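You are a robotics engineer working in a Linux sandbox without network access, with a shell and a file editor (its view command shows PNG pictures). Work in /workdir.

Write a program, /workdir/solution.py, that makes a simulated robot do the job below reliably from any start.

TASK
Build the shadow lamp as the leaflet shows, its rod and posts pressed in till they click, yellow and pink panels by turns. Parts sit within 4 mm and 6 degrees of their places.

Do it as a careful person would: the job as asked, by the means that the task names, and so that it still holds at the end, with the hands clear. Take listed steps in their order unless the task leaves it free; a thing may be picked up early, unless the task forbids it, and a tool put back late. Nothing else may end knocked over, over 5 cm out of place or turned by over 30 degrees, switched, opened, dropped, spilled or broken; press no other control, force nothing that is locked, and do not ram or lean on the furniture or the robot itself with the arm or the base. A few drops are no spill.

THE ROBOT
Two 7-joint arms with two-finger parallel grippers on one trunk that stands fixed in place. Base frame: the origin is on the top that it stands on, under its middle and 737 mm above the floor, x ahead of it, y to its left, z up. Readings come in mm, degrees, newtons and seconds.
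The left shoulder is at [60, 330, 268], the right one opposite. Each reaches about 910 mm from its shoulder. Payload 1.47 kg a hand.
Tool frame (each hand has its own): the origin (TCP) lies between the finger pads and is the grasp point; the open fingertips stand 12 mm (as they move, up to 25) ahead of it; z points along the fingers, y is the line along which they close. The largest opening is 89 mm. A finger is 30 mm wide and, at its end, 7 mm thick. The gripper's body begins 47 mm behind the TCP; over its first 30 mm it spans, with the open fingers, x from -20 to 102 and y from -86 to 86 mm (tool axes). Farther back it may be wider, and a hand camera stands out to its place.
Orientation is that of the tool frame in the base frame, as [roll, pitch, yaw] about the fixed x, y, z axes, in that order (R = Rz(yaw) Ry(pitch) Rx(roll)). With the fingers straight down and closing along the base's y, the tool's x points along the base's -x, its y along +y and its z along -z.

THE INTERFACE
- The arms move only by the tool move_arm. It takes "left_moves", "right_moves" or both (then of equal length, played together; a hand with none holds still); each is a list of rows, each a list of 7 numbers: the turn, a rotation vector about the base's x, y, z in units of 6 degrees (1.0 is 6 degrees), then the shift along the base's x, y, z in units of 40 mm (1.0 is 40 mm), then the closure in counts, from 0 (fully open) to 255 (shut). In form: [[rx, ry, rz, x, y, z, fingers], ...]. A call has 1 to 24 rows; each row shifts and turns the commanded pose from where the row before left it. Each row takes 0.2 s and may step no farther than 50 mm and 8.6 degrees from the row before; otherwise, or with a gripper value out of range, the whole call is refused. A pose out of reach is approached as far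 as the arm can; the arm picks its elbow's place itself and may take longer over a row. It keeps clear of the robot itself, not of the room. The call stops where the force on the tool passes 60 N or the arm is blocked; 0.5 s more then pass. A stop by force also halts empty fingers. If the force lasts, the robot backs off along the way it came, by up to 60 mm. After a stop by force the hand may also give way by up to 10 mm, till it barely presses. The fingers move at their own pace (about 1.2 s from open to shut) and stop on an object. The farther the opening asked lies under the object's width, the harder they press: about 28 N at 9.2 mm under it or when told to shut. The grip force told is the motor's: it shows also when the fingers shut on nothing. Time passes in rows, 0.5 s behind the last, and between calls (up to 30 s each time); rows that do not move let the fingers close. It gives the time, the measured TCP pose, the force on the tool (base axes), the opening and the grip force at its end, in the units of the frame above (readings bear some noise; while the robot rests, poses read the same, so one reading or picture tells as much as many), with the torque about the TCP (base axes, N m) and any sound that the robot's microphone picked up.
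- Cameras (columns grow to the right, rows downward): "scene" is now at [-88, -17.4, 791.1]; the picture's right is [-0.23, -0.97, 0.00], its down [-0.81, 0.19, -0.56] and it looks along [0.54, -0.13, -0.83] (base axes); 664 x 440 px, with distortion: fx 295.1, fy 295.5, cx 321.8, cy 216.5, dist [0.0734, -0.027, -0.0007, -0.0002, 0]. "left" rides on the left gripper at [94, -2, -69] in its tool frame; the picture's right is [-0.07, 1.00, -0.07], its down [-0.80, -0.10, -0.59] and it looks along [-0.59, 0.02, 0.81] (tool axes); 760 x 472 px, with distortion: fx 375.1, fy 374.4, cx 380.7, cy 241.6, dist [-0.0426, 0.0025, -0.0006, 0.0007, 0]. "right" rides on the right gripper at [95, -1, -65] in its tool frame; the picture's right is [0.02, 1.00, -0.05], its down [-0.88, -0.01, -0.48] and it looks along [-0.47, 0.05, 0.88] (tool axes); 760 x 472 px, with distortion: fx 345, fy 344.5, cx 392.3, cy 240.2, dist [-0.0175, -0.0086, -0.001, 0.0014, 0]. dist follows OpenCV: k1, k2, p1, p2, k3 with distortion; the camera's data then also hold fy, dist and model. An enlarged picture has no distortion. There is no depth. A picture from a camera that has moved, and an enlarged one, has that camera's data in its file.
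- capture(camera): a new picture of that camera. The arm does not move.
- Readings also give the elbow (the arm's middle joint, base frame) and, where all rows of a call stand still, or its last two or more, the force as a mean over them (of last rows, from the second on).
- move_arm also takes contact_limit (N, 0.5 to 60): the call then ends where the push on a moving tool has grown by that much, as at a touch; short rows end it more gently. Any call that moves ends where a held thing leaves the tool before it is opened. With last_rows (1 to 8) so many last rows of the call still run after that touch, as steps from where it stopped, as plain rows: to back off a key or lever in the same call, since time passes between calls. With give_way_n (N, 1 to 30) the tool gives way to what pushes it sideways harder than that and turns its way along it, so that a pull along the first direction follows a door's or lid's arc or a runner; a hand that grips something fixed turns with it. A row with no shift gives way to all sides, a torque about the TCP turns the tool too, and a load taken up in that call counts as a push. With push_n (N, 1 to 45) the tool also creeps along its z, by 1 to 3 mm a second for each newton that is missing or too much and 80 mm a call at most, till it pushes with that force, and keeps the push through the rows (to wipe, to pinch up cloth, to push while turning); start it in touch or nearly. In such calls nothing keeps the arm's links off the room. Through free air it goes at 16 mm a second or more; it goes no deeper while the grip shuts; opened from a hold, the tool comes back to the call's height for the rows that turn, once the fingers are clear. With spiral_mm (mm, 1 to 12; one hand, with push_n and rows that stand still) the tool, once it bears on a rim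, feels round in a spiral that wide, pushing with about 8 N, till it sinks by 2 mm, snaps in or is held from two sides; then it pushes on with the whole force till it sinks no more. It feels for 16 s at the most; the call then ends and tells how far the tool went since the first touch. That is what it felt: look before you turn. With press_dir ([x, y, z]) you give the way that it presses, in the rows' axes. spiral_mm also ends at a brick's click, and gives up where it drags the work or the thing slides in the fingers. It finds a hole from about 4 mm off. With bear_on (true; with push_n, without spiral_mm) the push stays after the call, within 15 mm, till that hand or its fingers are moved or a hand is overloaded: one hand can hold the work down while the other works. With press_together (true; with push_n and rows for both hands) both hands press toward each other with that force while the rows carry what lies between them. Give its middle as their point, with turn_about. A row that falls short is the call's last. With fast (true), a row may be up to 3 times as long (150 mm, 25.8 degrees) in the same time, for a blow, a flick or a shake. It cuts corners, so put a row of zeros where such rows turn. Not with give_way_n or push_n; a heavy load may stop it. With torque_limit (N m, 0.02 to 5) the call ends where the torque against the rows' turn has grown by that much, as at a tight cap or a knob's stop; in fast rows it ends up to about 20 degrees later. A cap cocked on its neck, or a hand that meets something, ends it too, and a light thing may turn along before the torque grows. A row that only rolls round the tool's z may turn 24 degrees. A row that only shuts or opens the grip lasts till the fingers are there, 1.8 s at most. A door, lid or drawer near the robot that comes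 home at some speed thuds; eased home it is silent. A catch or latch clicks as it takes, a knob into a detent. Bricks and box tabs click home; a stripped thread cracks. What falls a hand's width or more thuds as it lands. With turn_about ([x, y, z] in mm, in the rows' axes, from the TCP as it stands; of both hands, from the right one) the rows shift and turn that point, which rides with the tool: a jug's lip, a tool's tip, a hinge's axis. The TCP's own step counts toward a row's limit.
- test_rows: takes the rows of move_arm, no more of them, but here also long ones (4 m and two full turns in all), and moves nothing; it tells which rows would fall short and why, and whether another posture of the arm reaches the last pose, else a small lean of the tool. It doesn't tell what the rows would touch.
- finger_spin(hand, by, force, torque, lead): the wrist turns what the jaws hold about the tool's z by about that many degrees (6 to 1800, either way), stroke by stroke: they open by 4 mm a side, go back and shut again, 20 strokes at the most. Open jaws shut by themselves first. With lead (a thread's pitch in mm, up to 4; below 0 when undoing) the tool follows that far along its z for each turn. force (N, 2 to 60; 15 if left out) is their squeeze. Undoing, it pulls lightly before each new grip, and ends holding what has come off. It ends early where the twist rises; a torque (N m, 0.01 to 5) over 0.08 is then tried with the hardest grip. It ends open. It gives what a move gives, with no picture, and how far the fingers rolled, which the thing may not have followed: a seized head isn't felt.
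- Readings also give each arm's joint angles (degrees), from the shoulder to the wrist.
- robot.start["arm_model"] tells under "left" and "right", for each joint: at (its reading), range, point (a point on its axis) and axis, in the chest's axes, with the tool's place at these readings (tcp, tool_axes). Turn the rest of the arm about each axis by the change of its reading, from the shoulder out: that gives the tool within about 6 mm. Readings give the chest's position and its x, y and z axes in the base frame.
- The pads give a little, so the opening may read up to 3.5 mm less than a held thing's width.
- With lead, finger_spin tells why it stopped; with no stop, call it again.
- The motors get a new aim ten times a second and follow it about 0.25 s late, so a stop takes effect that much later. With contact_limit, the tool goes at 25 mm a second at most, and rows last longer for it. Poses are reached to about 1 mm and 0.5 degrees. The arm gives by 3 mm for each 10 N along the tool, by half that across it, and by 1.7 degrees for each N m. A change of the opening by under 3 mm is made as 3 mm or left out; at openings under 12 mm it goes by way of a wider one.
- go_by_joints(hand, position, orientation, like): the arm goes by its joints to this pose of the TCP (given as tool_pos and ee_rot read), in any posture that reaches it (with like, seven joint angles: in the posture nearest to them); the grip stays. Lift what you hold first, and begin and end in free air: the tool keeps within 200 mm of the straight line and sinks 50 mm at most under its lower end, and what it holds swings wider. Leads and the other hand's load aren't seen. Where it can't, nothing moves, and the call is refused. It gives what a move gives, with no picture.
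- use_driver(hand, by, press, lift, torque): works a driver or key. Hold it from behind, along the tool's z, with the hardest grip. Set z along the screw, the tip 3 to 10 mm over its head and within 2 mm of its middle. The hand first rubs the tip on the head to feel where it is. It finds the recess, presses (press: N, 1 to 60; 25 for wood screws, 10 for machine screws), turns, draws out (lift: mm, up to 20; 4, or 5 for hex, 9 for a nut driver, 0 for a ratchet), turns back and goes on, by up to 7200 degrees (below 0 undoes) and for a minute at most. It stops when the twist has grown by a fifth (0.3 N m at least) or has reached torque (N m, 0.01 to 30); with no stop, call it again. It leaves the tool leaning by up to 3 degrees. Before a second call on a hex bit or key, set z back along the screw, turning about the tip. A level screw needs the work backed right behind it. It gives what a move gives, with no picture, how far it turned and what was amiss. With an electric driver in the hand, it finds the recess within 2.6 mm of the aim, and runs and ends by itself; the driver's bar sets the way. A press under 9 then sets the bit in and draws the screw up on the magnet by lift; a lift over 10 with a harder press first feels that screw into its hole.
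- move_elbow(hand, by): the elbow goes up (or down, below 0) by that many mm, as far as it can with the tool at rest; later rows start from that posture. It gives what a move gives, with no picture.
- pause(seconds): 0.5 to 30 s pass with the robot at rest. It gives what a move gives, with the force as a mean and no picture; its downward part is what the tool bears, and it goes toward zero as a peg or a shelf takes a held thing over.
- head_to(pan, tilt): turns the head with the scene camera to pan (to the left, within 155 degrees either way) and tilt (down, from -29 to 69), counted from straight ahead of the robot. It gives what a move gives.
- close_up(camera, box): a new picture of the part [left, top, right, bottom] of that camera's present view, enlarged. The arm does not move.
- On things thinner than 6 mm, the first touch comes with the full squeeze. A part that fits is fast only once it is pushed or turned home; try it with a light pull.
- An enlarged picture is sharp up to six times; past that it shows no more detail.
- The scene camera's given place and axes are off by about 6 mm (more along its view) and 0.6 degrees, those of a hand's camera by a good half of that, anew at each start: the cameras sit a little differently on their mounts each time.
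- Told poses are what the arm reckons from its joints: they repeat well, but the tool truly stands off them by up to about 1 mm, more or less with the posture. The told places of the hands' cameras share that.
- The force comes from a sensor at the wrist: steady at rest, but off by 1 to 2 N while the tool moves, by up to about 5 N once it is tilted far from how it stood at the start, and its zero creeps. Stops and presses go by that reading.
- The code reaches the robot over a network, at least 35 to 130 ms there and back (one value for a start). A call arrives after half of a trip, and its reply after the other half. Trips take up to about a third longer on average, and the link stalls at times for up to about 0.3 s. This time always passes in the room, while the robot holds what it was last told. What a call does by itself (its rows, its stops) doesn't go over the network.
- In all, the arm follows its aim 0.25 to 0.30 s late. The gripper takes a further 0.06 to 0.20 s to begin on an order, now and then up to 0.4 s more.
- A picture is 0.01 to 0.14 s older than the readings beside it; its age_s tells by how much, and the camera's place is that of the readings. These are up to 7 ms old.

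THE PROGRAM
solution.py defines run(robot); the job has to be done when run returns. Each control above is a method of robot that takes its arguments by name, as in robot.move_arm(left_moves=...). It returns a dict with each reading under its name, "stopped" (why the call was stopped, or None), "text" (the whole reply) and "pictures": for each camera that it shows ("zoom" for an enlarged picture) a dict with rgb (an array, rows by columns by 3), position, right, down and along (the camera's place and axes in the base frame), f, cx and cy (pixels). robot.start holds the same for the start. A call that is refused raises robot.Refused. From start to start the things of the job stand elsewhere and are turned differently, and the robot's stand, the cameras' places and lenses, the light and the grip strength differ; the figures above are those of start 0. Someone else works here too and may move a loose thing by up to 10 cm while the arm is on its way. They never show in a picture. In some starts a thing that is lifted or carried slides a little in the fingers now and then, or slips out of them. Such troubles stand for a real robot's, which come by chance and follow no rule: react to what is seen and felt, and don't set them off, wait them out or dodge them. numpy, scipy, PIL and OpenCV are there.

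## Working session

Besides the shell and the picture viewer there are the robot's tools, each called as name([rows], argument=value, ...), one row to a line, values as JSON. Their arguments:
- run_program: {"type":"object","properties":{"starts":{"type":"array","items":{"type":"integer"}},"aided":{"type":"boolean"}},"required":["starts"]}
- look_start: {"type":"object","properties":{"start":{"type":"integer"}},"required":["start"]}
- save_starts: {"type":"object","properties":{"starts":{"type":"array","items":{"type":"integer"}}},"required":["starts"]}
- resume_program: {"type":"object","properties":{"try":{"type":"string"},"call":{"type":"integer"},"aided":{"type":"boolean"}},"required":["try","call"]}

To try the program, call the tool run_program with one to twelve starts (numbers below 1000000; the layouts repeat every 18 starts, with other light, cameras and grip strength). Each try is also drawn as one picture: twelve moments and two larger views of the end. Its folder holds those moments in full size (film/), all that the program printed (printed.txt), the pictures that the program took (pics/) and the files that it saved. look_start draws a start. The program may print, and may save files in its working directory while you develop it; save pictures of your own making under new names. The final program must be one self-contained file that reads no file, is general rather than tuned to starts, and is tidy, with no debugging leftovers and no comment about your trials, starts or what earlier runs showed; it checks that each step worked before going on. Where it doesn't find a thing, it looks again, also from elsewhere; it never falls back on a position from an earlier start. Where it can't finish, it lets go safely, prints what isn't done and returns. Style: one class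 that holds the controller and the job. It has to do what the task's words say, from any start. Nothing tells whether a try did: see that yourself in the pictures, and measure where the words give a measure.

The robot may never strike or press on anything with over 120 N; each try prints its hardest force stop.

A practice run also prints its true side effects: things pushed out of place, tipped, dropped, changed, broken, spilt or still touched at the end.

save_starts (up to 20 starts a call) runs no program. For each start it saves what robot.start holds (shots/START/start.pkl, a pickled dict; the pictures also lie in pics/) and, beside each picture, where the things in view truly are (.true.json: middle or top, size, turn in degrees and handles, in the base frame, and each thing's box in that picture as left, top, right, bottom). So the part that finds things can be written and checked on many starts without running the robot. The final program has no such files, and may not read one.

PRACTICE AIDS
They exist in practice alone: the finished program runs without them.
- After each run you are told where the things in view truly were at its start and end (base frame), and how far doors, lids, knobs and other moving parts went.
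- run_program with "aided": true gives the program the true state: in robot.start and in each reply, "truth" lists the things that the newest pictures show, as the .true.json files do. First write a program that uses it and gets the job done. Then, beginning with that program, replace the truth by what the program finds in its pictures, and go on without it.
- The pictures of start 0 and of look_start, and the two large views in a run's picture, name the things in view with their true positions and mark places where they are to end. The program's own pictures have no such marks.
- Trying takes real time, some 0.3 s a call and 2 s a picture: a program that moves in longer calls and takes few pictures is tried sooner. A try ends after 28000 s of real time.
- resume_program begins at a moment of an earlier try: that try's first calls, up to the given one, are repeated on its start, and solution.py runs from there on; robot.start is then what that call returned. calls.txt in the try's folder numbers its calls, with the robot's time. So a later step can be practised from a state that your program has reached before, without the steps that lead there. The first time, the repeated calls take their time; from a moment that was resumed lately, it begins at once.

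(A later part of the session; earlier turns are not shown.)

run_program(starts=[4,5,6,7,8,9,11,12,13,14,16,17], aided=true)

```text
start 4: the program ran to its end; ended at 706 s after 579 calls; force stops 0; side effects: none; picture: runs/018_start4/film.png
truly, at the start (base frame, mm): white light ring middle [664.0, 375.0, 14.0], turned 127.0 degrees; shadow drum middle [640.0, 172.0, 45.0], turned -16.0 degrees; yellow lamp panel middle [377.0, 378.0, 70.0], turned -89.0 degrees; pink lamp panel middle [482.0, 386.0, 70.0], turned -101.0 degrees; yellow lamp panel middle [518.0, 467.0, 70.0], turned 96.0 degrees; pink lamp panel middle [602.0, 366.0, 70.0], turned 78.0 degrees; yellow lamp panel middle [388.0, 482.0, 70.0], turned -92.0 degrees; pink lamp panel middle [612.0, 439.0, 70.0], turned -88.0 degrees; lamp roof middle [422.0, -62.0, 31.0], turned -28.0 degrees; brass pivot rod middle [498.0, 43.0, 62.0], turned 11.0 degrees; bamboo post middle [607.0, -100.0, 80.0], turned 91.0 degrees; bamboo post middle [575.0, -57.0, 80.0], turned 24.0 degrees; bamboo post middle [581.0, -10.0, 80.0], turned 58.0 degrees; bamboo post middle [519.0, -129.0, 80.0], turned -86.0 degrees; bamboo post middle [543.0, -40.0, 80.0], turned 130.0 degrees; bamboo post middle [539.0, -13.0, 80.0], turned -159.0 degrees
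truly, at the end (base frame, mm): white light ring middle [472.0, 186.0, 37.0], turned 101.0 degrees; shadow drum middle [473.0, 186.0, 104.0], turned -15.0 degrees; yellow lamp panel middle [510.0, 237.0, 81.0], turned -36.0 degrees; pink lamp panel middle [447.0, 241.0, 81.0], turned -156.0 degrees; yellow lamp panel middle [410.0, 193.0, 81.0], turned 84.0 degrees; pink lamp panel middle [535.0, 181.0, 81.0], turned 84.0 degrees; yellow lamp panel middle [498.0, 131.0, 81.0], turned -156.0 degrees; pink lamp panel middle [436.0, 135.0, 81.0], turned 144.0 degrees; lamp roof middle [473.0, 186.0, 182.0], turned -36.0 degrees; bamboo post middle [466.0, 114.0, 92.0], turned 104.0 degrees; bamboo post middle [480.0, 258.0, 92.0], turned 52.0 degrees; bamboo post middle [539.0, 216.0, 92.0], turned 41.0 degrees; bamboo post middle [532.0, 144.0, 92.0], turned -61.0 degrees; bamboo post middle [414.0, 228.0, 92.0], turned 158.0 degrees; bamboo post middle [407.0, 156.0, 92.0], turned -144.0 degrees; leaflet middle [220.0, 239.0, 126.0], turned 87.0 degrees
built 16 fails 0 real 952

start 5: the program ran to its end; ended at 854 s after 675 calls; force stops 0; side effects: sl roof is still touched; picture: runs/018_start5/film.png
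truly, at the start (base frame, mm): white light ring middle [568.0, 3.0, 18.0], turned 18.0 degrees; shadow drum middle [601.0, 228.0, 50.0], turned 81.0 degrees; yellow lamp panel middle [428.0, 350.0, 76.0], turned -95.0 degrees; pink lamp panel middle [583.0, 331.0, 76.0], turned 74.0 degrees; yellow lamp panel middle [514.0, 338.0, 76.0], turned 73.0 degrees; pink lamp panel middle [496.0, 450.0, 76.0], turned 81.0 degrees; yellow lamp panel middle [410.0, 477.0, 76.0], turned 67.0 degrees; pink lamp panel middle [635.0, 432.0, 76.0], turned -88.0 degrees; lamp roof middle [411.0, -144.0, 36.0], turned 51.0 degrees; brass pivot rod middle [509.0, 43.0, 68.0], turned 20.0 degrees; bamboo post middle [599.0, -144.0, 86.0], turned -26.0 degrees; bamboo post middle [603.0, -79.0, 86.0], turned -94.0 degrees; bamboo post middle [597.0, -58.0, 86.0], turned -135.0 degrees; bamboo post middle [519.0, -132.0, 86.0], turned 114.0 degrees; bamboo post middle [540.0, -105.0, 86.0], turned 108.0 degrees; bamboo post middle [542.0, -30.0, 86.0], turned 92.0 degrees
truly, at the end (base frame, mm): shadow drum middle [473.0, 161.0, 111.0], turned 84.0 degrees; yellow lamp panel middle [408.0, 168.0, 87.0], turned -96.0 degrees; pink lamp panel middle [435.0, 109.0, 87.0], turned -36.0 degrees; yellow lamp panel middle [511.0, 214.0, 87.0], turned -36.0 degrees; pink lamp panel middle [446.0, 221.0, 87.0], turned 25.0 degrees; yellow lamp panel middle [500.0, 103.0, 87.0], turned 24.0 degrees; pink lamp panel middle [537.0, 155.0, 87.0], turned -96.0 degrees; lamp roof middle [473.0, 163.0, 227.0], turned 144.0 degrees; bamboo post middle [465.0, 88.0, 98.0], turned -8.0 degrees; bamboo post middle [480.0, 236.0, 98.0], turned -62.0 degrees; bamboo post middle [541.0, 193.0, 98.0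], turned 153.0 degrees; bamboo post middle [412.0, 205.0, 98.0], turned 148.0 degrees; bamboo post middle [405.0, 131.0, 98.0], turned 156.0 degrees; bamboo post middle [533.0, 118.0, 98.0], turned 109.0 degrees; shadow lamp base middle [473.0, 162.0, 20.0], turned 84.0 degrees; lamp work board middle [501.0, 158.0, 14.0], turned 83.0 degrees
haps < 3, f'{name}: {trouble}')
    ~~~~~~~~~~~~^^^^^^^^^^^^^^^^^^^^^^^^^^^^^^^^^^^
  File "solution.py", line 1479, in require
    super().require(c,t,*a)
    ~~~~~~~~~~~~~~~^^^^^^^^
  File "solution.py", line 880, in require
    raise kind(trouble)
RuntimeError: roof: the base is not where it was

built 15 fails 4 real 1239

start 6: the program ran to its end; ended at 932 s after 704 calls; force stops 0; side effects: none; picture: runs/018_start6/film.png
truly, at the start (base frame, mm): white light ring middle [743.0, 86.0, 16.0], turned 27.0 degrees; shadow drum middle [580.0, 14.0, 52.0], turned 8.0 degrees; yellow lamp panel middle [578.0, 195.0, 78.0], turned 41.0 degrees; pink lamp panel middle [530.0, 257.0, 78.0], turned 45.0 degrees; yellow lamp panel middle [653.0, 108.0, 78.0], turned -127.0 degrees; pink lamp panel middle [601.0, 321.0, 78.0], turned -149.0 degrees; yellow lamp panel middle [664.0, 253.0, 78.0], turned -141.0 degrees; pink lamp panel middle [723.0, 179.0, 78.0], turned -136.0 degrees; lamp roof middle [214.0, -60.0, 38.0], turned 95.0 degrees; brass pivot rod middle [371.0, -79.0, 70.0], turned 177.0 degrees; bamboo post middle [276.0, -239.0, 88.0], turned -154.0 degrees; bamboo post middle [330.0, -177.0, 88.0], turned 152.0 degrees; bamboo post middle [396.0, -135.0, 88.0], turned -132.0 degrees; bamboo post middle [254.0, -178.0, 88.0], turned -136.0 degrees; bamboo post middle [290.0, -141.0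, 88.0], turned -126.0 degrees; bamboo post middle [329.0, -113.0, 88.0], turned 30.0 degrees
truly, at the end (base frame, mm): white light ring middle [430.0, 76.0, 43.0], turned 58.0 degrees; shadow drum middle [429.0, 75.0, 113.0], turned 24.0 degrees; yellow lamp panel middle [387.0, 124.0, 89.0], turned 42.0 degrees; pink lamp panel middle [367.0, 62.0, 89.0], turned 102.0 degrees; yellow lamp panel middle [493.0, 89.0, 89.0], turned -78.0 degrees; pink lamp panel middle [474.0, 28.0, 89.0], turned -138.0 degrees; yellow lamp panel middle [411.0, 14.0, 89.0], turned 162.0 degrees; pink lamp panel middle [450.0, 137.0, 89.0], turned 162.0 degrees; lamp roof middle [430.0, 76.0, 192.0], turned 162.0 degrees; bamboo post middle [375.0, 26.0, 100.0], turned -123.0 degrees; bamboo post middle [446.0, 3.0, 100.0], turned 168.0 degrees; bamboo post middle [485.0, 126.0, 100.0], turned -119.0 degrees; bamboo post middle [414.0, 148.0, 100.0], turned -79.0 degrees; bamboo post middle [501.0, 53.0, 100.0], turned -109.0 degrees; bamboo post middle [359.0, 98.0, 100.0], turned 45.0 degrees; leaflet middle [238.0, 238.0, 131.0], turned 45.0 degrees
built 16 fails 3 real 1339

start 7: the program ran to its end; ended at 314 s after 204 calls; force stops 0; side effects: none; picture: runs/018_start7/film.png
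truly, at the start (base frame, mm): white light ring middle [465.0, -112.0, 22.0], turned -106.0 degrees; shadow drum middle [552.0, -13.0, 55.0], turned -123.0 degrees; yellow lamp panel middle [474.0, 275.0, 81.0], turned -147.0 degrees; pink lamp panel middle [574.0, 185.0, 81.0], turned -144.0 degrees; yellow lamp panel middle [628.0, 150.0, 81.0], turned -134.0 degrees; pink lamp panel middle [557.0, 337.0, 81.0], turned -142.0 degrees; yellow lamp panel middle [695.0, 205.0, 81.0], turned -139.0 degrees; pink lamp panel middle [651.0, 250.0, 81.0], turned -130.0 degrees; lamp roof middle [158.0, -110.0, 39.0], turned 96.0 degrees; brass pivot rod middle [349.0, -61.0, 72.0], turned -42.0 degrees; bamboo post middle [253.0, -261.0, 92.0], turned 135.0 degrees; bamboo post middle [326.0, -184.0, 92.0], turned 52.0 degrees; bamboo post middle [371.0, -167.0, 92.0], turned -172.0 degrees; bamboo post middle [225.0, -231.0, 92.0], turned 80.0 degrees; bamboo post middle [292.0, -151.0, 92.0], turned -114.0 degrees; bamboo post middle [352.0, -109.0, 92.0], turned -38.0 degrees
truly, at the end (base frame, mm): white light ring middle [465.0, -112.0, 22.0], turned -106.0 degrees; shadow drum middle [552.0, -13.0, 55.0], turned -123.0 degrees; yellow lamp panel middle [474.0, 275.0, 81.0], turned -147.0 degrees; pink lamp panel middle [574.0, 185.0, 81.0], turned -144.0 degrees; yellow lamp panel middle [628.0, 150.0, 81.0], turned -134.0 degrees; pink lamp panel middle [557.0, 337.0, 81.0], turned -142.0 degrees; yellow lamp panel middle [695.0, 205.0, 81.0], turned -139.0 degrees; pink lamp panel middle [651.0, 250.0, 81.0], turned -130.0 degrees; lamp roof middle [158.0, -110.0, 39.0], turned 96.0 degrees; brass pivot rod middle [409.0, 71.0, 84.0], turned -12.0 degrees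; bamboo post middle [253.0, -261.0, 92.0], turned 135.0 degrees; bamboo post middle [326.0, -184.0, 92.0], turned 52.0 degrees; bamboo post middle [371.0, -167.0, 92.0], turned -172.0 degrees; bamboo post middle [225.0, -231.0, 92.0], turned 80.0 degrees; bamboo post middle [292.0, -151.0, 92.0], turned -114.0 degrees; bamboo post middle [352.0, -109.0, 92.0], turned -38.0 degrees
ire(mishaps < 3, f'{name}: {trouble}')
    ~~~~~~~~~~~~^^^^^^^^^^^^^^^^^^^^^^^^^^^^^^^^^^^
  File "solution.py", line 1479, in require
    super().require(c,t,*a)
    ~~~~~~~~~~~~~~~^^^^^^^^
  File "solution.py", line 880, in require
    raise kind(trouble)
RuntimeError: ring: no hand can get at it

built 1 fails 4 real 381

start 8: the program ran to its end; ended at 311 s after 179 calls; force stops 0; side effects: none; picture: runs/018_start8/film.png
truly, at the start (base frame, mm): white light ring middle [510.0, -91.0, 23.0], turned 103.0 degrees; shadow drum middle [576.0, 54.0, 56.0], turned 99.0 degrees; yellow lamp panel middle [461.0, 295.0, 82.0], turned -145.0 degrees; pink lamp panel middle [555.0, 211.0, 82.0], turned -132.0 degrees; yellow lamp panel middle [545.0, 326.0, 82.0], turned 50.0 degrees; pink lamp panel middle [643.0, 133.0, 82.0], turned 33.0 degrees; yellow lamp panel middle [671.0, 218.0, 82.0], turned -144.0 degrees; pink lamp panel middle [644.0, 265.0, 82.0], turned -131.0 degrees; lamp roof middle [237.0, -117.0, 41.0], turned -18.0 degrees; brass pivot rod middle [342.0, -75.0, 74.0], turned -19.0 degrees; bamboo post middle [334.0, -267.0, 93.0], turned -69.0 degrees; bamboo post middle [335.0, -207.0, 93.0], turned -27.0 degrees; bamboo post middle [397.0, -143.0, 93.0], turned 143.0 degrees; bamboo post middle [277.0, -211.0, 93.0], turned 82.0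 degrees; bamboo post middle [299.0, -187.0, 93.0], turned -1.0 degrees; bamboo post middle [343.0, -115.0, 93.0], turned -19.0 degrees
truly, at the end (base frame, mm): white light ring middle [510.0, -91.0, 23.0], turned 103.0 degrees; shadow drum middle [576.0, 54.0, 56.0], turned 99.0 degrees; yellow lamp panel middle [461.0, 295.0, 82.0], turned -145.0 degrees; pink lamp panel middle [555.0, 211.0, 82.0], turned -132.0 degrees; yellow lamp panel middle [545.0, 326.0, 82.0], turned 50.0 degrees; pink lamp panel middle [643.0, 133.0, 82.0], turned 33.0 degrees; yellow lamp panel middle [671.0, 218.0, 82.0], turned -144.0 degrees; pink lamp panel middle [644.0, 265.0, 82.0], turned -131.0 degrees; lamp roof middle [237.0, -117.0, 41.0], turned -18.0 degrees; brass pivot rod middle [413.0, 72.0, 86.0], turned -5.0 degrees; bamboo post middle [334.0, -267.0, 93.0], turned -69.0 degrees; bamboo post middle [335.0, -207.0, 93.0], turned -27.0 degrees; bamboo post middle [397.0, -143.0, 93.0], turned 143.0 degrees; bamboo post middle [277.0, -211.0, 93.0], turned 82.0 degrees; bamboo post middle [299.0, -187.0, 93.0], turned -1.0 degrees; bamboo post middle [343.0, -115.0, 93.0], turned -19.0 degrees
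ire(mishaps < 3, f'{name}: {trouble}')
    ~~~~~~~~~~~~^^^^^^^^^^^^^^^^^^^^^^^^^^^^^^^^^^^
  File "solution.py", line 1479, in require
    super().require(c,t,*a)
    ~~~~~~~~~~~~~~~^^^^^^^^
  File "solution.py", line 880, in require
    raise kind(trouble)
RuntimeError: ring: no hand can get at it

built 1 fails 4 real 367

start 9: the program ran to its end; ended at 800 s after 647 calls; force stops 0; side effects: none; picture: runs/018_start9/film.png
truly, at the start (base frame, mm): white light ring middle [440.0, -177.0, 21.0], turned 112.0 degrees; shadow drum middle [547.0, 1.0, 55.0], turned 11.0 degrees; yellow lamp panel middle [475.0, 234.0, 81.0], turned -127.0 degrees; pink lamp panel middle [545.0, 147.0, 81.0], turned -113.0 degrees; yellow lamp panel middle [676.0, 185.0, 81.0], turned 49.0 degrees; pink lamp panel middle [522.0, 340.0, 81.0], turned -141.0 degrees; yellow lamp panel middle [610.0, 137.0, 81.0], turned -135.0 degrees; pink lamp panel middle [598.0, 269.0, 81.0], turned 45.0 degrees; lamp roof middle [196.0, -146.0, 39.0], turned -120.0 degrees; brass pivot rod middle [335.0, -127.0, 72.0], turned -15.0 degrees; bamboo post middle [305.0, -311.0, 92.0], turned -41.0 degrees; bamboo post middle [368.0, -259.0, 92.0], turned -134.0 degrees; bamboo post middle [385.0, -230.0, 92.0], turned 80.0 degrees; bamboo post middle [273.0, -250.0, 92.0], turned 65.0 degrees; bamboo post middle [325.0, -210.0, 92.0], turned -145.0 degrees; bamboo post middle [320.0, -172.0, 92.0], turned 63.0 degrees
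truly, at the end (base frame, mm): white light ring middle [396.0, 31.0, 45.0], turned 127.0 degrees; shadow drum middle [396.0, 30.0, 117.0], turned -4.0 degrees; yellow lamp panel middle [346.0, 75.0, 93.0], turned -132.0 degrees; pink lamp panel middle [449.0, -15.0, 93.0], turned -132.0 degrees; yellow lamp panel middle [383.0, -35.0, 93.0], turned -12.0 degrees; pink lamp panel middle [411.0, 97.0, 93.0], turned 168.0 degrees; yellow lamp panel middle [460.0, 52.0, 93.0], turned 109.0 degrees; pink lamp panel middle [333.0, 9.0, 93.0], turned -72.0 degrees; lamp roof middle [396.0, 31.0, 201.0], turned -72.0 degrees; bamboo post middle [345.0, -27.0, 104.0], turned -26.0 degrees; bamboo post middle [372.0, 105.0, 104.0], turned -98.0 degrees; bamboo post middle [320.0, 46.0, 104.0], turned 110.0 degrees; bamboo post middle [421.0, -43.0, 104.0], turned 95.0 degrees; bamboo post middle [448.0, 89.0, 104.0], turned -114.0 degrees; bamboo post middle [473.0, 15.0, 104.0], turned 94.0 degrees; leaflet middle [219.0, 229.0, 131.0], turned 50.0 degrees
built 16 fails 0 real 1116

start 11: the program ran to its end; ended at 836 s after 638 calls; force stops 0; side effects: none; picture: runs/018_start11/film.png
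truly, at the start (base frame, mm): white light ring middle [674.0, 345.0, 16.0], turned -81.0 degrees; shadow drum middle [648.0, 115.0, 48.0], turned 148.0 degrees; yellow lamp panel middle [450.0, 457.0, 74.0], turned 95.0 degrees; pink lamp panel middle [497.0, 359.0, 74.0], turned -106.0 degrees; yellow lamp panel middle [604.0, 455.0, 74.0], turned -110.0 degrees; pink lamp panel middle [399.0, 376.0, 74.0], turned 98.0 degrees; yellow lamp panel middle [544.0, 447.0, 74.0], turned -91.0 degrees; pink lamp panel middle [596.0, 346.0, 74.0], turned -83.0 degrees; lamp roof middle [397.0, -152.0, 33.0], turned 106.0 degrees; brass pivot rod middle [514.0, 21.0, 66.0], turned 160.0 degrees; bamboo post middle [602.0, -179.0, 84.0], turned -112.0 degrees; bamboo post middle [605.0, -117.0, 84.0], turned 137.0 degrees; bamboo post middle [593.0, -33.0, 84.0], turned 7.0 degrees; bamboo post middle [523.0, -149.0, 84.0], turned 18.0 degrees; bamboo post middle [557.0, -67.0, 84.0], turned -125.0 degrees; bamboo post middle [539.0, -42.0, 84.0], turned 31.0 degrees
truly, at the end (base frame, mm): white light ring middle [484.0, 167.0, 39.0], turned 170.0 degrees; shadow drum middle [484.0, 167.0, 109.0], turned 146.0 degrees; yellow lamp panel middle [419.0, 174.0, 85.0], turned 85.0 degrees; pink lamp panel middle [458.0, 227.0, 85.0], turned -155.0 degrees; yellow lamp panel middle [511.0, 109.0, 85.0], turned -155.0 degrees; pink lamp panel middle [447.0, 114.0, 85.0], turned 145.0 degrees; yellow lamp panel middle [522.0, 220.0, 85.0], turned 145.0 degrees; pink lamp panel middle [549.0, 162.0, 85.0], turned -95.0 degrees; lamp roof middle [485.0, 167.0, 189.0], turned 145.0 degrees; bamboo post middle [416.0, 137.0, 96.0], turned -67.0 degrees; bamboo post middle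 [477.0, 93.0, 96.0], turned 152.0 degrees; bamboo post middle [552.0, 199.0, 96.0], turned 22.0 degrees; bamboo post middle [545.0, 124.0, 96.0], turned 39.0 degrees; bamboo post middle [491.0, 243.0, 96.0], turned -95.0 degrees; bamboo post middle [423.0, 211.0, 96.0], turned 109.0 degrees; leaflet middle [227.0, 216.0, 127.0], turned 87.0 degrees
built 16 fails 0 real 1191

start 12: the program ran to its end; ended at 760 s after 611 calls; force stops 0; side effects: none; picture: runs/018_start12/film.png
truly, at the start (base frame, mm): white light ring middle [531.0, -63.0, 9.0], turned 5.0 degrees; shadow drum middle [558.0, 56.0, 45.0], turned 163.0 degrees; yellow lamp panel middle [656.0, 271.0, 70.0], turned -122.0 degrees; pink lamp panel middle [531.0, 234.0, 70.0], turned -129.0 degrees; yellow lamp panel middle [603.0, 176.0, 70.0], turned -129.0 degrees; pink lamp panel middle [600.0, 303.0, 70.0], turned -130.0 degrees; yellow lamp panel middle [537.0, 357.0, 70.0], turned -139.0 degrees; pink lamp panel middle [459.0, 293.0, 70.0], turned -129.0 degrees; lamp roof middle [221.0, -69.0, 31.0], turned -62.0 degrees; brass pivot rod middle [372.0, -50.0, 62.0], turned 105.0 degrees; bamboo post middle [338.0, -238.0, 80.0], turned -29.0 degrees; bamboo post middle [365.0, -156.0, 80.0], turned 114.0 degrees; bamboo post middle [407.0, -130.0, 80.0], turned 77.0 degrees; bamboo post middle [299.0, -199.0, 80.0], turned 108.0 degrees; bamboo post middle [338.0, -124.0, 80.0], turned -33.0 degrees; bamboo post middle [364.0, -95.0, 80.0], turned 107.0 degrees
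truly, at the end (base frame, mm): white light ring middle [407.0, 97.0, 37.0], turned 26.0 degrees; shadow drum middle [407.0, 97.0, 104.0], turned 152.0 degrees; yellow lamp panel middle [347.0, 75.0, 90.0], turned 111.0 degrees; pink lamp panel middle [466.0, 118.0, 81.0], turned 111.0 degrees; yellow lamp panel middle [455.0, 57.0, 81.0], turned -129.0 degrees; pink lamp panel middle [398.0, 37.0, 81.0], turned 171.0 degrees; yellow lamp panel middle [417.0, 158.0, 81.0], turned 171.0 degrees; pink lamp panel middle [359.0, 137.0, 81.0], turned -129.0 degrees; lamp roof middle [407.0, 97.0, 183.0], turned -9.0 degrees; brass pivot rod middle [407.0, 97.0, 73.0], turned 138.0 degrees; bamboo post middle [478.0, 85.0, 91.0], turned -1.0 degrees; bamboo post middle [453.0, 153.0, 91.0], turned 143.0 degrees; bamboo post middle [381.0, 164.0, 91.0], turned 106.0 degrees; bamboo post middle [362.0, 41.0, 91.0], turned 124.0 degrees; bamboo post middle [433.0, 29.0, 91.0], turned 2.0 degrees; bamboo post middle [336.0, 108.0, 91.0], turned 76.0 degrees
built 16 fails 0 real 1057

start 13: the program ran to its end; ended at 808 s after 667 calls; force stops 0; side effects: none; picture: runs/018_start13/film.png
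truly, at the start (base frame, mm): white light ring middle [768.0, -309.0, 18.0], turned -73.0 degrees; shadow drum middle [583.0, -268.0, 49.0], turned 62.0 degrees; yellow lamp panel middle [781.0, -265.0, 74.0], turned 175.0 degrees; pink lamp panel middle [718.0, -232.0, 74.0], turned 167.0 degrees; yellow lamp panel middle [708.0, -137.0, 74.0], turned 169.0 degrees; pink lamp panel middle [797.0, -137.0, 74.0], turned 164.0 degrees; yellow lamp panel middle [771.0, -39.0, 74.0], turned -161.0 degrees; pink lamp panel middle [695.0, -39.0, 74.0], turned 177.0 degrees; lamp roof middle [263.0, -103.0, 35.0], turned 47.0 degrees; brass pivot rod middle [391.0, -199.0, 66.0], turned 48.0 degrees; bamboo post middle [229.0, -265.0, 84.0], turned 43.0 degrees; bamboo post middle [286.0, -288.0, 84.0], turned -103.0 degrees; bamboo post middle [348.0, -273.0, 84.0], turned -6.0 degrees; bamboo post middle [215.0, -205.0, 84.0], turned -179.0 degrees; bamboo post middle [246.0, -244.0, 84.0], turned 87.0 degrees; bamboo post middle [344.0, -231.0, 84.0], turned -81.0 degrees
truly, at the end (base frame, mm): white light ring middle [507.0, -138.0, 41.0], turned -100.0 degrees; shadow drum middle [508.0, -138.0, 108.0], turned 76.0 degrees; yellow lamp panel middle [563.0, -170.0, 85.0], turned -120.0 degrees; pink lamp panel middle [508.0, -201.0, 85.0], turned -180.0 degrees; yellow lamp panel middle [508.0, -75.0, 85.0], turned -180.0 degrees; pink lamp panel middle [563.0, -107.0, 85.0], turned 120.0 degrees; yellow lamp panel middle [454.0, -170.0, 85.0], turned 120.0 degrees; pink lamp panel middle [453.0, -107.0, 85.0], turned -120.0 degrees; lamp roof middle [507.0, -138.0, 186.0], turned 0.0 degrees; brass pivot rod middle [508.0, -138.0, 78.0], turned 48.0 degrees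; bamboo post middle [472.0, -201.0, 96.0], turned 59.0 degrees; bamboo post middle [544.0, -201.0, 96.0], turned -88.0 degrees; bamboo post middle [472.0, -75.0, 96.0], turned 11.0 degrees; bamboo post middle [435.0, -138.0, 96.0], turned -164.0 degrees; bamboo post middle [581.0, -138.0, 96.0], turned 58.0 degrees; bamboo post middle [544.0, -75.0, 96.0], turned -77.0 degrees
built 16 fails 0 real 1159

start 14: the program ran to its end; ended at 805 s after 641 calls; force stops 0; side effects: none; picture: runs/018_start14/film.png
truly, at the start (base frame, mm): white light ring middle [439.0, -166.0, 19.0], turned -114.0 degrees; shadow drum middle [556.0, 14.0, 53.0], turned 20.0 degrees; yellow lamp panel middle [440.0, 256.0, 79.0], turned -117.0 degrees; pink lamp panel middle [505.0, 191.0, 79.0], turned -133.0 degrees; yellow lamp panel middle [640.0, 186.0, 79.0], turned -111.0 degrees; pink lamp panel middle [511.0, 329.0, 79.0], turned -128.0 degrees; yellow lamp panel middle [567.0, 259.0, 79.0], turned -113.0 degrees; pink lamp panel middle [589.0, 116.0, 79.0], turned -140.0 degrees; lamp roof middle [182.0, -187.0, 37.0], turned -94.0 degrees; brass pivot rod middle [328.0, -122.0, 71.0], turned -96.0 degrees; bamboo post middle [287.0, -337.0, 90.0], turned 127.0 degrees; bamboo post middle [361.0, -263.0, 90.0], turned 130.0 degrees; bamboo post middle [382.0, -249.0, 90.0], turned 162.0 degrees; bamboo post middle [256.0, -281.0, 90.0], turned -86.0 degrees; bamboo post middle [295.0, -210.0, 90.0], turned -125.0 degrees; bamboo post middle [359.0, -166.0, 90.0], turned -37.0 degrees
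truly, at the end (base frame, mm): white light ring middle [390.0, 25.0, 43.0], turned -99.0 degrees; shadow drum middle [389.0, 24.0, 116.0], turned 20.0 degrees; yellow lamp panel middle [442.0, -18.0, 91.0], turned -130.0 degrees; pink lamp panel middle [338.0, 68.0, 91.0], turned -130.0 degrees; yellow lamp panel middle [326.0, 0.0, 91.0], turned 110.0 degrees; pink lamp panel middle [378.0, -42.0, 91.0], turned 170.0 degrees; yellow lamp panel middle [402.0, 91.0, 91.0], turned 170.0 degrees; pink lamp panel middle [453.0, 47.0, 91.0], turned 110.0 degrees; lamp roof middle [390.0, 24.0, 199.0], turned -70.0 degrees; bamboo post middle [466.0, 11.0, 102.0], turned 156.0 degrees; bamboo post middle [313.0, 38.0, 102.0], turned 174.0 degrees; bamboo post middle [363.0, 98.0, 102.0], turned -150.0 degrees; bamboo post middle [440.0, 84.0, 102.0], turned -41.0 degrees; bamboo post middle [339.0, -35.0, 102.0], turned -110.0 degrees; bamboo post middle [416.0, -49.0, 102.0], turned -24.0 degrees; leaflet middle [201.0, 197.0, 129.0], turned 51.0 degrees
built 16 fails 0 real 1145

start 16: the program ran to its end; ended at 327 s after 217 calls; force stops 0; side effects: none; picture: runs/018_start16/film.png
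truly, at the start (base frame, mm): white light ring middle [655.0, 60.0, 18.0], turned 6.0 degrees; shadow drum middle [553.0, 1.0, 50.0], turned -2.0 degrees; yellow lamp panel middle [611.0, 143.0, 76.0], turned -133.0 degrees; pink lamp panel middle [506.0, 242.0, 76.0], turned -135.0 degrees; yellow lamp panel middle [570.0, 165.0, 76.0], turned -129.0 degrees; pink lamp panel middle [608.0, 260.0, 76.0], turned 46.0 degrees; yellow lamp panel middle [568.0, 310.0, 76.0], turned 47.0 degrees; pink lamp panel middle [699.0, 213.0, 76.0], turned -147.0 degrees; lamp roof middle [201.0, -66.0, 35.0], turned -17.0 degrees; brass pivot rod middle [374.0, -96.0, 67.0], turned -128.0 degrees; bamboo post middle [290.0, -267.0, 86.0], turned 116.0 degrees; bamboo post middle [371.0, -210.0, 86.0], turned -28.0 degrees; bamboo post middle [398.0, -177.0, 86.0], turned 14.0 degrees; bamboo post middle [252.0, -250.0, 86.0], turned 151.0 degrees; bamboo post middle [306.0, -162.0, 86.0], turned 133.0 degrees; bamboo post middle [363.0, -118.0, 86.0], turned -161.0 degrees
truly, at the end (base frame, mm): white light ring middle [655.0, 60.0, 18.0], turned 6.0 degrees; shadow drum middle [553.0, 1.0, 50.0], turned -2.0 degrees; yellow lamp panel middle [611.0, 143.0, 76.0], turned -133.0 degrees; pink lamp panel middle [506.0, 242.0, 76.0], turned -135.0 degrees; yellow lamp panel middle [570.0, 165.0, 76.0], turned -129.0 degrees; pink lamp panel middle [608.0, 260.0, 76.0], turned 46.0 degrees; yellow lamp panel middle [568.0, 310.0, 76.0], turned 47.0 degrees; pink lamp panel middle [699.0, 213.0, 76.0], turned -147.0 degrees; lamp roof middle [201.0, -66.0, 35.0], turned -17.0 degrees; brass pivot rod middle [418.0, 57.0, 79.0], turned -123.0 degrees; bamboo post middle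 [290.0, -267.0, 86.0], turned 116.0 degrees; bamboo post middle [371.0, -210.0, 86.0], turned -28.0 degrees; bamboo post middle [398.0, -177.0, 86.0], turned 14.0 degrees; bamboo post middle [252.0, -250.0, 86.0], turned 151.0 degrees; bamboo post middle [306.0, -162.0, 86.0], turned 133.0 degrees; bamboo post middle [363.0, -118.0, 86.0], turned -161.0 degrees
ire(mishaps < 3, f'{name}: {trouble}')
    ~~~~~~~~~~~~^^^^^^^^^^^^^^^^^^^^^^^^^^^^^^^^^^^
  File "solution.py", line 1479, in require
    super().require(c,t,*a)
    ~~~~~~~~~~~~~~~^^^^^^^^
  File "solution.py", line 880, in require
    raise kind(trouble)
RuntimeError: ring: no hand can get at it

built 1 fails 4 real 403

start 17: the program ran to its end; ended at 874 s after 701 calls; force stops 0; side effects: sl panel2 is still touched; picture: runs/018_start17/film.png
truly, at the start (base frame, mm): white light ring middle [684.0, -316.0, 14.0], turned -64.0 degrees; shadow drum middle [619.0, -262.0, 47.0], turned -154.0 degrees; yellow lamp panel middle [834.0, -240.0, 73.0], turned -2.0 degrees; pink lamp panel middle [729.0, -121.0, 73.0], turned 173.0 degrees; yellow lamp panel middle [837.0, -57.0, 73.0], turned -176.0 degrees; pink lamp panel middle [823.0, -155.0, 73.0], turned 167.0 degrees; yellow lamp panel middle [736.0, -237.0, 73.0], turned 178.0 degrees; pink lamp panel middle [755.0, -27.0, 73.0], turned 4.0 degrees; lamp roof middle [280.0, -65.0, 32.0], turned 57.0 degrees; brass pivot rod middle [397.0, -183.0, 65.0], turned 60.0 degrees; bamboo post middle [242.0, -276.0, 84.0], turned -83.0 degrees; bamboo post middle [272.0, -259.0, 84.0], turned -85.0 degrees; bamboo post middle [330.0, -273.0, 84.0], turned 57.0 degrees; bamboo post middle [226.0, -208.0, 84.0], turned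 -136.0 degrees; bamboo post middle [290.0, -210.0, 84.0], turned 124.0 degrees; bamboo post middle [372.0, -208.0, 84.0], turned -137.0 degrees
truly, at the end (base frame, mm): white light ring middle [541.0, -119.0, 38.0], turned -49.0 degrees; shadow drum middle [542.0, -120.0, 109.0], turned -124.0 degrees; yellow lamp panel middle [598.0, -154.0, 85.0], turned 59.0 degrees; pink lamp panel middle [729.0, -121.0, 73.0], turned 173.0 degrees; yellow lamp panel middle [476.0, -165.0, 124.0], turned 120.0 degrees; pink lamp panel middle [823.0, -155.0, 73.0], turned 167.0 degrees; yellow lamp panel middle [542.0, -53.0, 85.0], turned 179.0 degrees; pink lamp panel middle [755.0, -27.0, 73.0], turned 4.0 degrees; lamp roof middle [281.0, -65.0, 32.0], turned 57.0 degrees; brass pivot rod middle [541.0, -119.0, 77.0], turned 45.0 degrees; bamboo post middle [581.0, -54.0, 96.0], turned -37.0 degrees; bamboo post middle [502.0, -185.0, 96.0], turned -98.0 degrees; bamboo post middle [504.0, -52.0, 96.0], turned 72.0 degrees; bamboo post middle [465.0, -118.0, 96.0], turned -120.0 degrees; bamboo post middle [579.0, -186.0, 96.0], turned 110.0 degrees; bamboo post middle [618.0, -120.0, 96.0], turned -138.0 degrees
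, f'{name}: {trouble}')
    ~~~~~~~~~~~~^^^^^^^^^^^^^^^^^^^^^^^^^^^^^^^^^^^
  File "solution.py", line 1479, in require
    super().require(c,t,*a)
    ~~~~~~~~~~~~~~~^^^^^^^^
  File "solution.py", line 880, in require
    raise kind(trouble)
RuntimeError: yellow panel: the base is not where it was

built 11 fails 4 real 1408
```

```bash
cd /workdir && for s in 5 17 6; do echo == $s; grep -n -B3 FAIL runs/018_start$s/log.txt | cut -c1-190 | head -24; done; echo; grep -h "fit sight_seat base" runs/018_start*/log.txt | awk '{print $6}' | sort -n | awk '{a[NR]=$1} END{print a[1],a[int(NR*.05)],a[int(NR*.1)],a[int(NR*.25)],a[int(NR*.5)],a[NR]}'; echo == 12; grep -A14 "PLAN yellow" runs/018_start12/log.txt | cut -c1-170 | grep -v " at " | head -40
```

```text
== 5
157-[642]   at [476.3 158.6 257.1] err [ 0.1 -0.   0.2 -0.1 -0.3  0.2] J [ 39  12 -17  96  -1  92 -14] w 21.2
158-[645]   fit hand roof sup 0.66 n 471 strain 1.8 d [-0.1 -0.4 -0.1  0.   0.1  0.2] est-true [-0.7 -0.3 -0.4] tilt 0.5/0
159-[645]   fit sight_seat base sup 0.33 n 22 strain 0.4 d [-0.   0.  -0.1  0.   0.  -0.1] 
160:[645] FAIL the base is not where it was
--
167-[657]   at [472.1 156.7 257.4] err [-0.  -0.2  0.3  0.6  0.3  0.5] J [ 27   1   5 111 -18  77 -59] w 21.2
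168-[660]   fit hand roof sup 0.67 n 474 strain 0.9 d [-0.  -0.1 -0.  -0.2 -0.   0. ] est-true [ 0.2  0.3 -0.7] tilt 0.5/0
169-[660]   fit sight_seat base sup 0.39 n 19 strain 0.5 d [-0.   0.  -0.2  0.1 -0.5 -0.1] 
170:[660] FAIL the base is not where it was
--
177-[672]   at [476.8 163.3 257.3] err [-0.2  0.1  0.2 -0.  -0.3 -0.7] J [ 10   7   6 103  11  86  37] w 21.2
178-[675]   fit hand roof sup 0.66 n 469 strain 1.0 d [ 0.1 -0.   0.   0.2  0.1  0.1] est-true [-0.2 -1.3 -0.7] tilt 0.2/0
179-[675]   fit sight_seat base sup 0.40 n 15 strain 0.6 d [ 0.  -0.   0.5  0.2 -0.4  0. ] 
180:[675] FAIL the base is not where it was
181:[675] FAIL roof: the base is not where it was
== 17
176-[622]     lower [0.3 1.5 8.6] F [-1.3  1.4 -0.2] w 4.0 STOP
177-[627]   fit hand panel sup 0.61 n 137 strain 4.0 d [ 0.  -0.4  0.1 -0.5 -0.2  0.4] est-true [-1.6  3.5 -3.2] tilt 0.3/2
178-[627]   fit sight_seat base sup 0.41 n 160 strain 2.7 d [ 0.  -0.  -0.3  5.4 -0.1  0. ] 
179:[627] FAIL the base is not where it was
--
208-[680]     lower [0.  0.1 7.5] F [-0.2  0.   1.8] w 4.0 STOP
209-[685]   fit hand panel sup 0.74 n 138 strain 1.9 d [-0.1 -0.7  0.1  0.3 -0.1 -0.2] est-true [ 1.4 -4.2 -2.6] tilt 1.0/3
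210-[685]   fit sight_seat base sup 0.46 n 177 strain 2.0 d [ 0.  -0.  -0.7 -2.4  2.5  0.2] 
211:[685] FAIL the base is not where it was
--
218-[698]   at [ 469.1 -151.9  184.8] err [ 0.  -0.1  0.1  1.   0.1 -0.2] J [ 54   4 -13 125 -42  67 123] w 4.0
219-[701]   fit hand panel sup 0.67 n 138 strain 4.2 d [-0.5  0.5  0.2 -1.3  0.2  0.5] est-true [-1.5  4.3 -4.1] tilt 0.5/4
220-[701]   fit sight_seat base sup 0.41 n 158 strain 2.2 d [-0.   0.   0.4  2.7  3.3 -0. ] 
221:[701] FAIL the base is not where it was
222:[701] FAIL yellow panel: the base is not where it was
== 6
17-[125]   fit sight_part ring sup 0.83 n 83 strain 1.5 d [-0.4  0.7  0.3 -1.7  0.   1. ] est-true [-0.4  1.3 -0.9] tilt 21.9/23
18-[130]   ev stopped in row 5 (left hand): the arm was blocked (upper arm on something outside); the commanded pose is now  | None
19-[130]     pick [738.   81.1  62.5] F [-0.7 -0.1  0.1] w 51.1 STOP
20:[130] FAIL the fingers met something
--
156-[562]   at [453.6 147.3 188.7] err [-0.3 -0.  -0.  -0.   0.2  0.1] J [ 14  -4  10 129   1  55   5] w 3.7
157-[565]   fit hand panel sup 0.69 n 155 strain 2.1 d [ 0.1 -0.1  0.  -0.4 -0.4 -0.3] est-true [-0.5  1.3 -1.1] tilt 0.2/0
158-[565]   fit sight_seat base sup 0.44 n 216 strain 2.2 d [ 0.  -0.  -0.4 -3.7  0.8  0.3] 
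159:[565] FAIL the base is not where it was
--
166-[577]   at [355.7  61.2 188.1] err [-0.1 -0.1  0.4 -0.3 -0.2  0.5] J [  2 -14  38 135  10  56 -45] w 3.7
167-[580]   fit hand panel sup 0.70 n 157 strain 2.3 d [-0.   0.2  0.  -0.6 -0.1 -0.1] est-true [ 0.3  1.3 -1.1] tilt 0.1/0
168-[580]   fit sight_seat base sup 0.46 n 224 strain 2.4 d [ 0.  -0.  -1.1  2.6  0.4 -0.5] 
169:[580] FAIL the base is not where it was

0.33 0.46 0.57 0.65 0.70 0.78
== 12
[412] PLAN yellow panel [535.4 356.3   2.8] left tilt -0 spin 38 gap 37.8 reach 117 1s t=516 real=713
[417]   fit sight_part panel sup 0.79 n 153 strain 1.8 d [ 0.2  0.  -0.2  0.2 -0.   0.2] est-true [-1.4 -0.9 -1.3] tilt 0.1/0
[424]   seat spin 17 gap 3.3 reach 117
[428]   fit hand panel sup 0.72 n 135 strain 1.1 d [ 0.   0.2 -0.  -0.1  0.4 -0.1] est-true [-1.2 -0.1 -1.1] tilt 0.3/0
[428]   fit sight_seat base sup 0.67 n 344 strain 0.2 d [ 0.   0.   0.  -0.  -0.3  0. ] 
[437]     lower [-0.   0.4 -0.3] F [-1.2  0.6  2.7] w 3.5 
[440]   fit sight_built panel sup 0.78 n 35 strain 1.2 d [ 0.   0.2 -0.6 -0.1 -0.5 -0.4] est-true [-0.5 -0.8 -0.9] tilt 0.1/0
[440] PLAN yellow panel [602.3 176.2   2.9] left tilt 0 spin 67 gap 40.0 reach 117 0s t=551 real=762
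[443]   fit sight_part panel sup 0.75 n 93 strain 0.6 d [ 0.  -0.   0.2 -0.2 -0.6 -0.1] est-true [-0.9 -0.5 -1.6] tilt 0.1/0
[452]   seat spin 86 gap 3.7 reach 117
[456]   fit hand panel sup 0.76 n 131 strain 1.4 d [ 0.1 -0.3 -0.   0.1  0.4 -0.2] est-true [-0.7 -0.1 -1.6] tilt 0.4/1
[456]   fit sight_seat base sup 0.64 n 332 strain 0.5 d [-0.  -0.   0.2 -0.1 -0.5  0.1] 
[465]     lower [-0.7  0.2 -0.7] F [-0.1 -0.1 -0.8] w 3.5 
[468]   fit sight_built panel sup 0.76 n 34 strain 0.3 d [ 0.1 -0.1 -0.3  0.  -0.  -0. ] est-true [ 0.2  0.2 -0.4] tilt 0.2/0
[468] PLAN yellow panel [654.9 271.4   3. ] left tilt 0 spin 64 gap 25.2 reach 107 0s t=584 real=815
[471]   fit sight_part panel sup 0.74 n 153 strain 1.7 d [ 0.2  0.  -0.1 -0.2 -0.5 -0.1] est-true [-1.2 -0.3 -1.4] tilt 0.2/0
[482]   seat spin -27 gap 3.8 reach 117
[487]   fit hand panel sup 0.73 n 122 strain 1.2 d [-0.  -0.8 -0.  -0.2 -0.   7.8] est-true [-1.4  2.1 -9.4] tilt 0.9/0
[487]   fit sight_seat base sup 0.67 n 338 strain 0.3 d [ 0.   0.  -0.1 -0.3  0.6 -0. ] 
[496]     lower [-0.   0.7  2.3] F [-0.6  0.5 -0.3] w 3.5 STOP
[499]   fit sight_built panel sup 0.71 n 36 strain 1.1 d [ 1.8  0.5 -0.4  0.1 -0.  -0.4] est-true [  0.7  -3.4 -10. ] tilt 1.9/4
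[499] PLAN pink panel [598.9 302.9   2.9] left tilt 0 spin 53 gap 40.0 reach 116 1s t=622 real=870
[504]   fit sight_part panel sup 0.74 n 153 strain 2.2 d [ 0.2  0.1 -0.1 -0.  -0.2 -0.2] est-true [-1.2 -0.5 -1.6] tilt 0.2/0
[513]   seat spin 32 gap 4.1 reach 117
[518]   fit hand panel sup 0.76 n 137 strain 1.3 d [ 0.   0.1 -0.  -0.2  0.2 -0.2] est-true [-1.1  0.1 -0.8] tilt 0.4/0
```

```bash
cd /workdir && for s in 7 8 16; do echo == $s; grep -n "found\|FAIL" runs/018_start$s/log.txt | cut -c1-260 | head -3; done; cat tmp/sheet.py; grep -n -A22 "PLAN yellow" runs/018_start17/log.txt | tail -24 | cut -c1-170| head -12
```

```text
== 7
3:[71] found roo63@159,-109 dru70@554,-13 rin70@466,-113 yel69@477,275 pin63@576,185 yel62@630,150 pin62@560,337 pin58@653,250 yel58@697,205 pos57@327,-185 pos55@254,-261 pos53@352,-110 pos52@226,-230 pos51@372,-167 pos51@293,-151 rod47@350,-61 holders 6
15:[111] FAIL no hand can get at it
28:[157] found roo63@159,-109 dru66@554,-14 rin65@467,-113 yel65@477,275 pin59@576,184 pin58@560,337 yel56@630,150 yel55@698,204 pin54@653,249 pos51@254,-261 pos50@327,-185 pos47@226,-231 pos47@353,-110 pos46@293,-151 pos46@372,-167 holders 7
== 8
3:[68] found roo67@237,-118 dru70@577,53 rin75@511,-92 yel74@462,295 yel67@546,326 pin66@556,211 pin67@645,264 yel66@672,217 pin63@644,132 pos56@398,-144 pos55@335,-268 pos56@336,-207 pos52@278,-212 pos50@300,-187 pos50@344,-115 rod56@343,-75 holders 7
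15:[95] FAIL no hand can get at it
28:[137] found roo66@237,-117 dru71@577,53 rin71@511,-92 yel72@463,295 yel66@547,326 pin64@645,265 yel64@672,217 pin63@557,211 pin59@644,132 pos58@335,-207 pos59@398,-144 pos58@334,-267 pos55@344,-115 pos52@277,-211 pos49@300,-187 holders 7
== 16
3:[73] found roo59@202,-67 dru63@554,1 rin64@656,60 pin59@507,243 yel57@572,165 yel56@570,311 yel55@613,144 pin55@609,261 pin53@700,213 pos58@291,-268 pos56@253,-250 pos51@306,-162 pos50@372,-210 pos48@363,-118 pos47@399,-178 rod53@374,-96 holders 7
15:[120] FAIL no hand can get at it
28:[170] found roo57@203,-66 dru58@555,1 rin64@657,60 pin61@508,243 yel57@572,165 pin57@701,213 yel56@570,311 pin56@609,261 yel55@613,144 pos55@291,-267 pos55@253,-250 pos47@307,-162 pos46@372,-210 pos45@364,-118 pos45@399,-177 holders 6
import cv2,glob,numpy as np,sys,os
# sheet.py run[_start] cols width ids...
a=sys.argv[1].split('_')
run=glob.glob(f'runs/{int(a[0]):03d}_start'+(a[1] if len(a)>1 else '*'))[0];cols=int(sys.argv[2]);W=int(sys.argv[3]);H=W*472//760
sys.path.insert(0,'/workdir/tmp');from pics import picmap
PM=picmap(run);NO={f:n for n,f in PM.items()}
allf=sorted(glob.glob(run+'/pics/*.png'),key=lambda f:int(os.path.basename(f).split('_')[0]))
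fs=[];out='tmp/a.png'
for a in sys.argv[4:]:
    if a.startswith('tmp/'): out=a;continue
    if not a[0].isdigit(): fs+=sorted(glob.glob(run+'/'+a));continue
    lo,hi=(a.split('-')*2)[:2] if '-' in a else (a,a)
    fs+=[f for f in allf if int(lo)<=NO.get(f,0)<=int(hi)]
ims=[]
import pickle
M=pickle.load(open(run+'/marks.pkl','rb'))['marks'] if os.path.exists(run+'/marks.pkl') and not os.environ.get('RAW') else {}
for f in fs:
    i=cv2.imread(f);k=min(W/i.shape[1],H/i.shape[0]);i=cv2.resize(i,None,fx=k,fy=k,interpolation=cv2.INTER_AREA)
    for j,m in enumerate(M.get(NO.get(f,0),[]) if '/pics/' in f else []):
        for x in m: cv2.circle(i,tuple(int(((c+.5)*k-.5)*16) for c in x),10,[(255,255,0),(0,255,0),(255,0,255)][j%3],-1,cv2.LINE_AA,4)
    o=np.zeros((H,W,3),np.uint8);o[:i.shape[0],:i.shape[1]]=i[:H,:W]
    cv2.putText(o,str(NO.get(f,os.path.basename(f)[:-4])),(5,18),0,.6,(255,255,0),2);ims.append(o)
while len(ims)%cols: ims.append(np.zeros((H,W,3),np.uint8))
cv2.imwrite(out,np.vstack([np.hstack(ims[i:i+cols]) for i in range(0,len(ims),cols)]))
print(len(fs))
116-[505]   fit sight_built panel sup 0.62 n 50 strain 1.3 d [-2.6 -0.1 -0.2  0.1  0.  -0.1] est-true [ 1.9  2.5 -0.4] tilt 2.6/2
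117:[505] PLAN yellow panel [838.3 -56.5   2.3] right tilt 35 spin -28 gap 18.7 reach 20 0s t=625 real=889
118-[509]   at [833.8 -92.  190.6] err [-0.   0.2  0.3  0.   0.5 -0.2] J [22 52 -5 61 -8 34 21] w 14.8
119-[510]   fit sight_part panel sup 0.61 n 78 strain 2.0 d [ 0.1 -0.1 -0.2 -3.7 -0.2 -0.3] est-true [-3.7  0.2 -1.3] tilt 0.2/0
120-[518]   seat spin -110 gap 3.3 reach 91
121-[520]   at [ 472.5 -153.5  184.9] err [-0.3  0.2  0.   0.3  0.2 -0.1] J [ 50   4 -11 124 -38  65 120] w 4.0
122-[523]   fit hand panel sup 0.67 n 146 strain 10.1 d [ 0.3 -1.2  0.2  1.9 -0.9  1.8] est-true [ 0.4  2.3 -2.1] tilt 0.9/0
123-[523]   fit sight_seat base sup 0.55 n 160 strain 0.6 d [ 0.  -0.  -0.2  0.3 -0.9  0.1] 
124-[529]     lower [-0.  -0.2 13. ] F [ 0.1  0.8 -0.7] w 4.0 STOP
125-[530]     lower [-0.3  0.9 12.9] F [-0.2  0.4  5.2] w 4.0 
126-[531]     lower [-0.1  0.6 12.9] F [ 0.2  0.9 -0.7] w 4.0 STOP
127-[532]     lower [-0.5  0.4 13. ] F [-0.6 -0.4  5.1] w 4.0 
```

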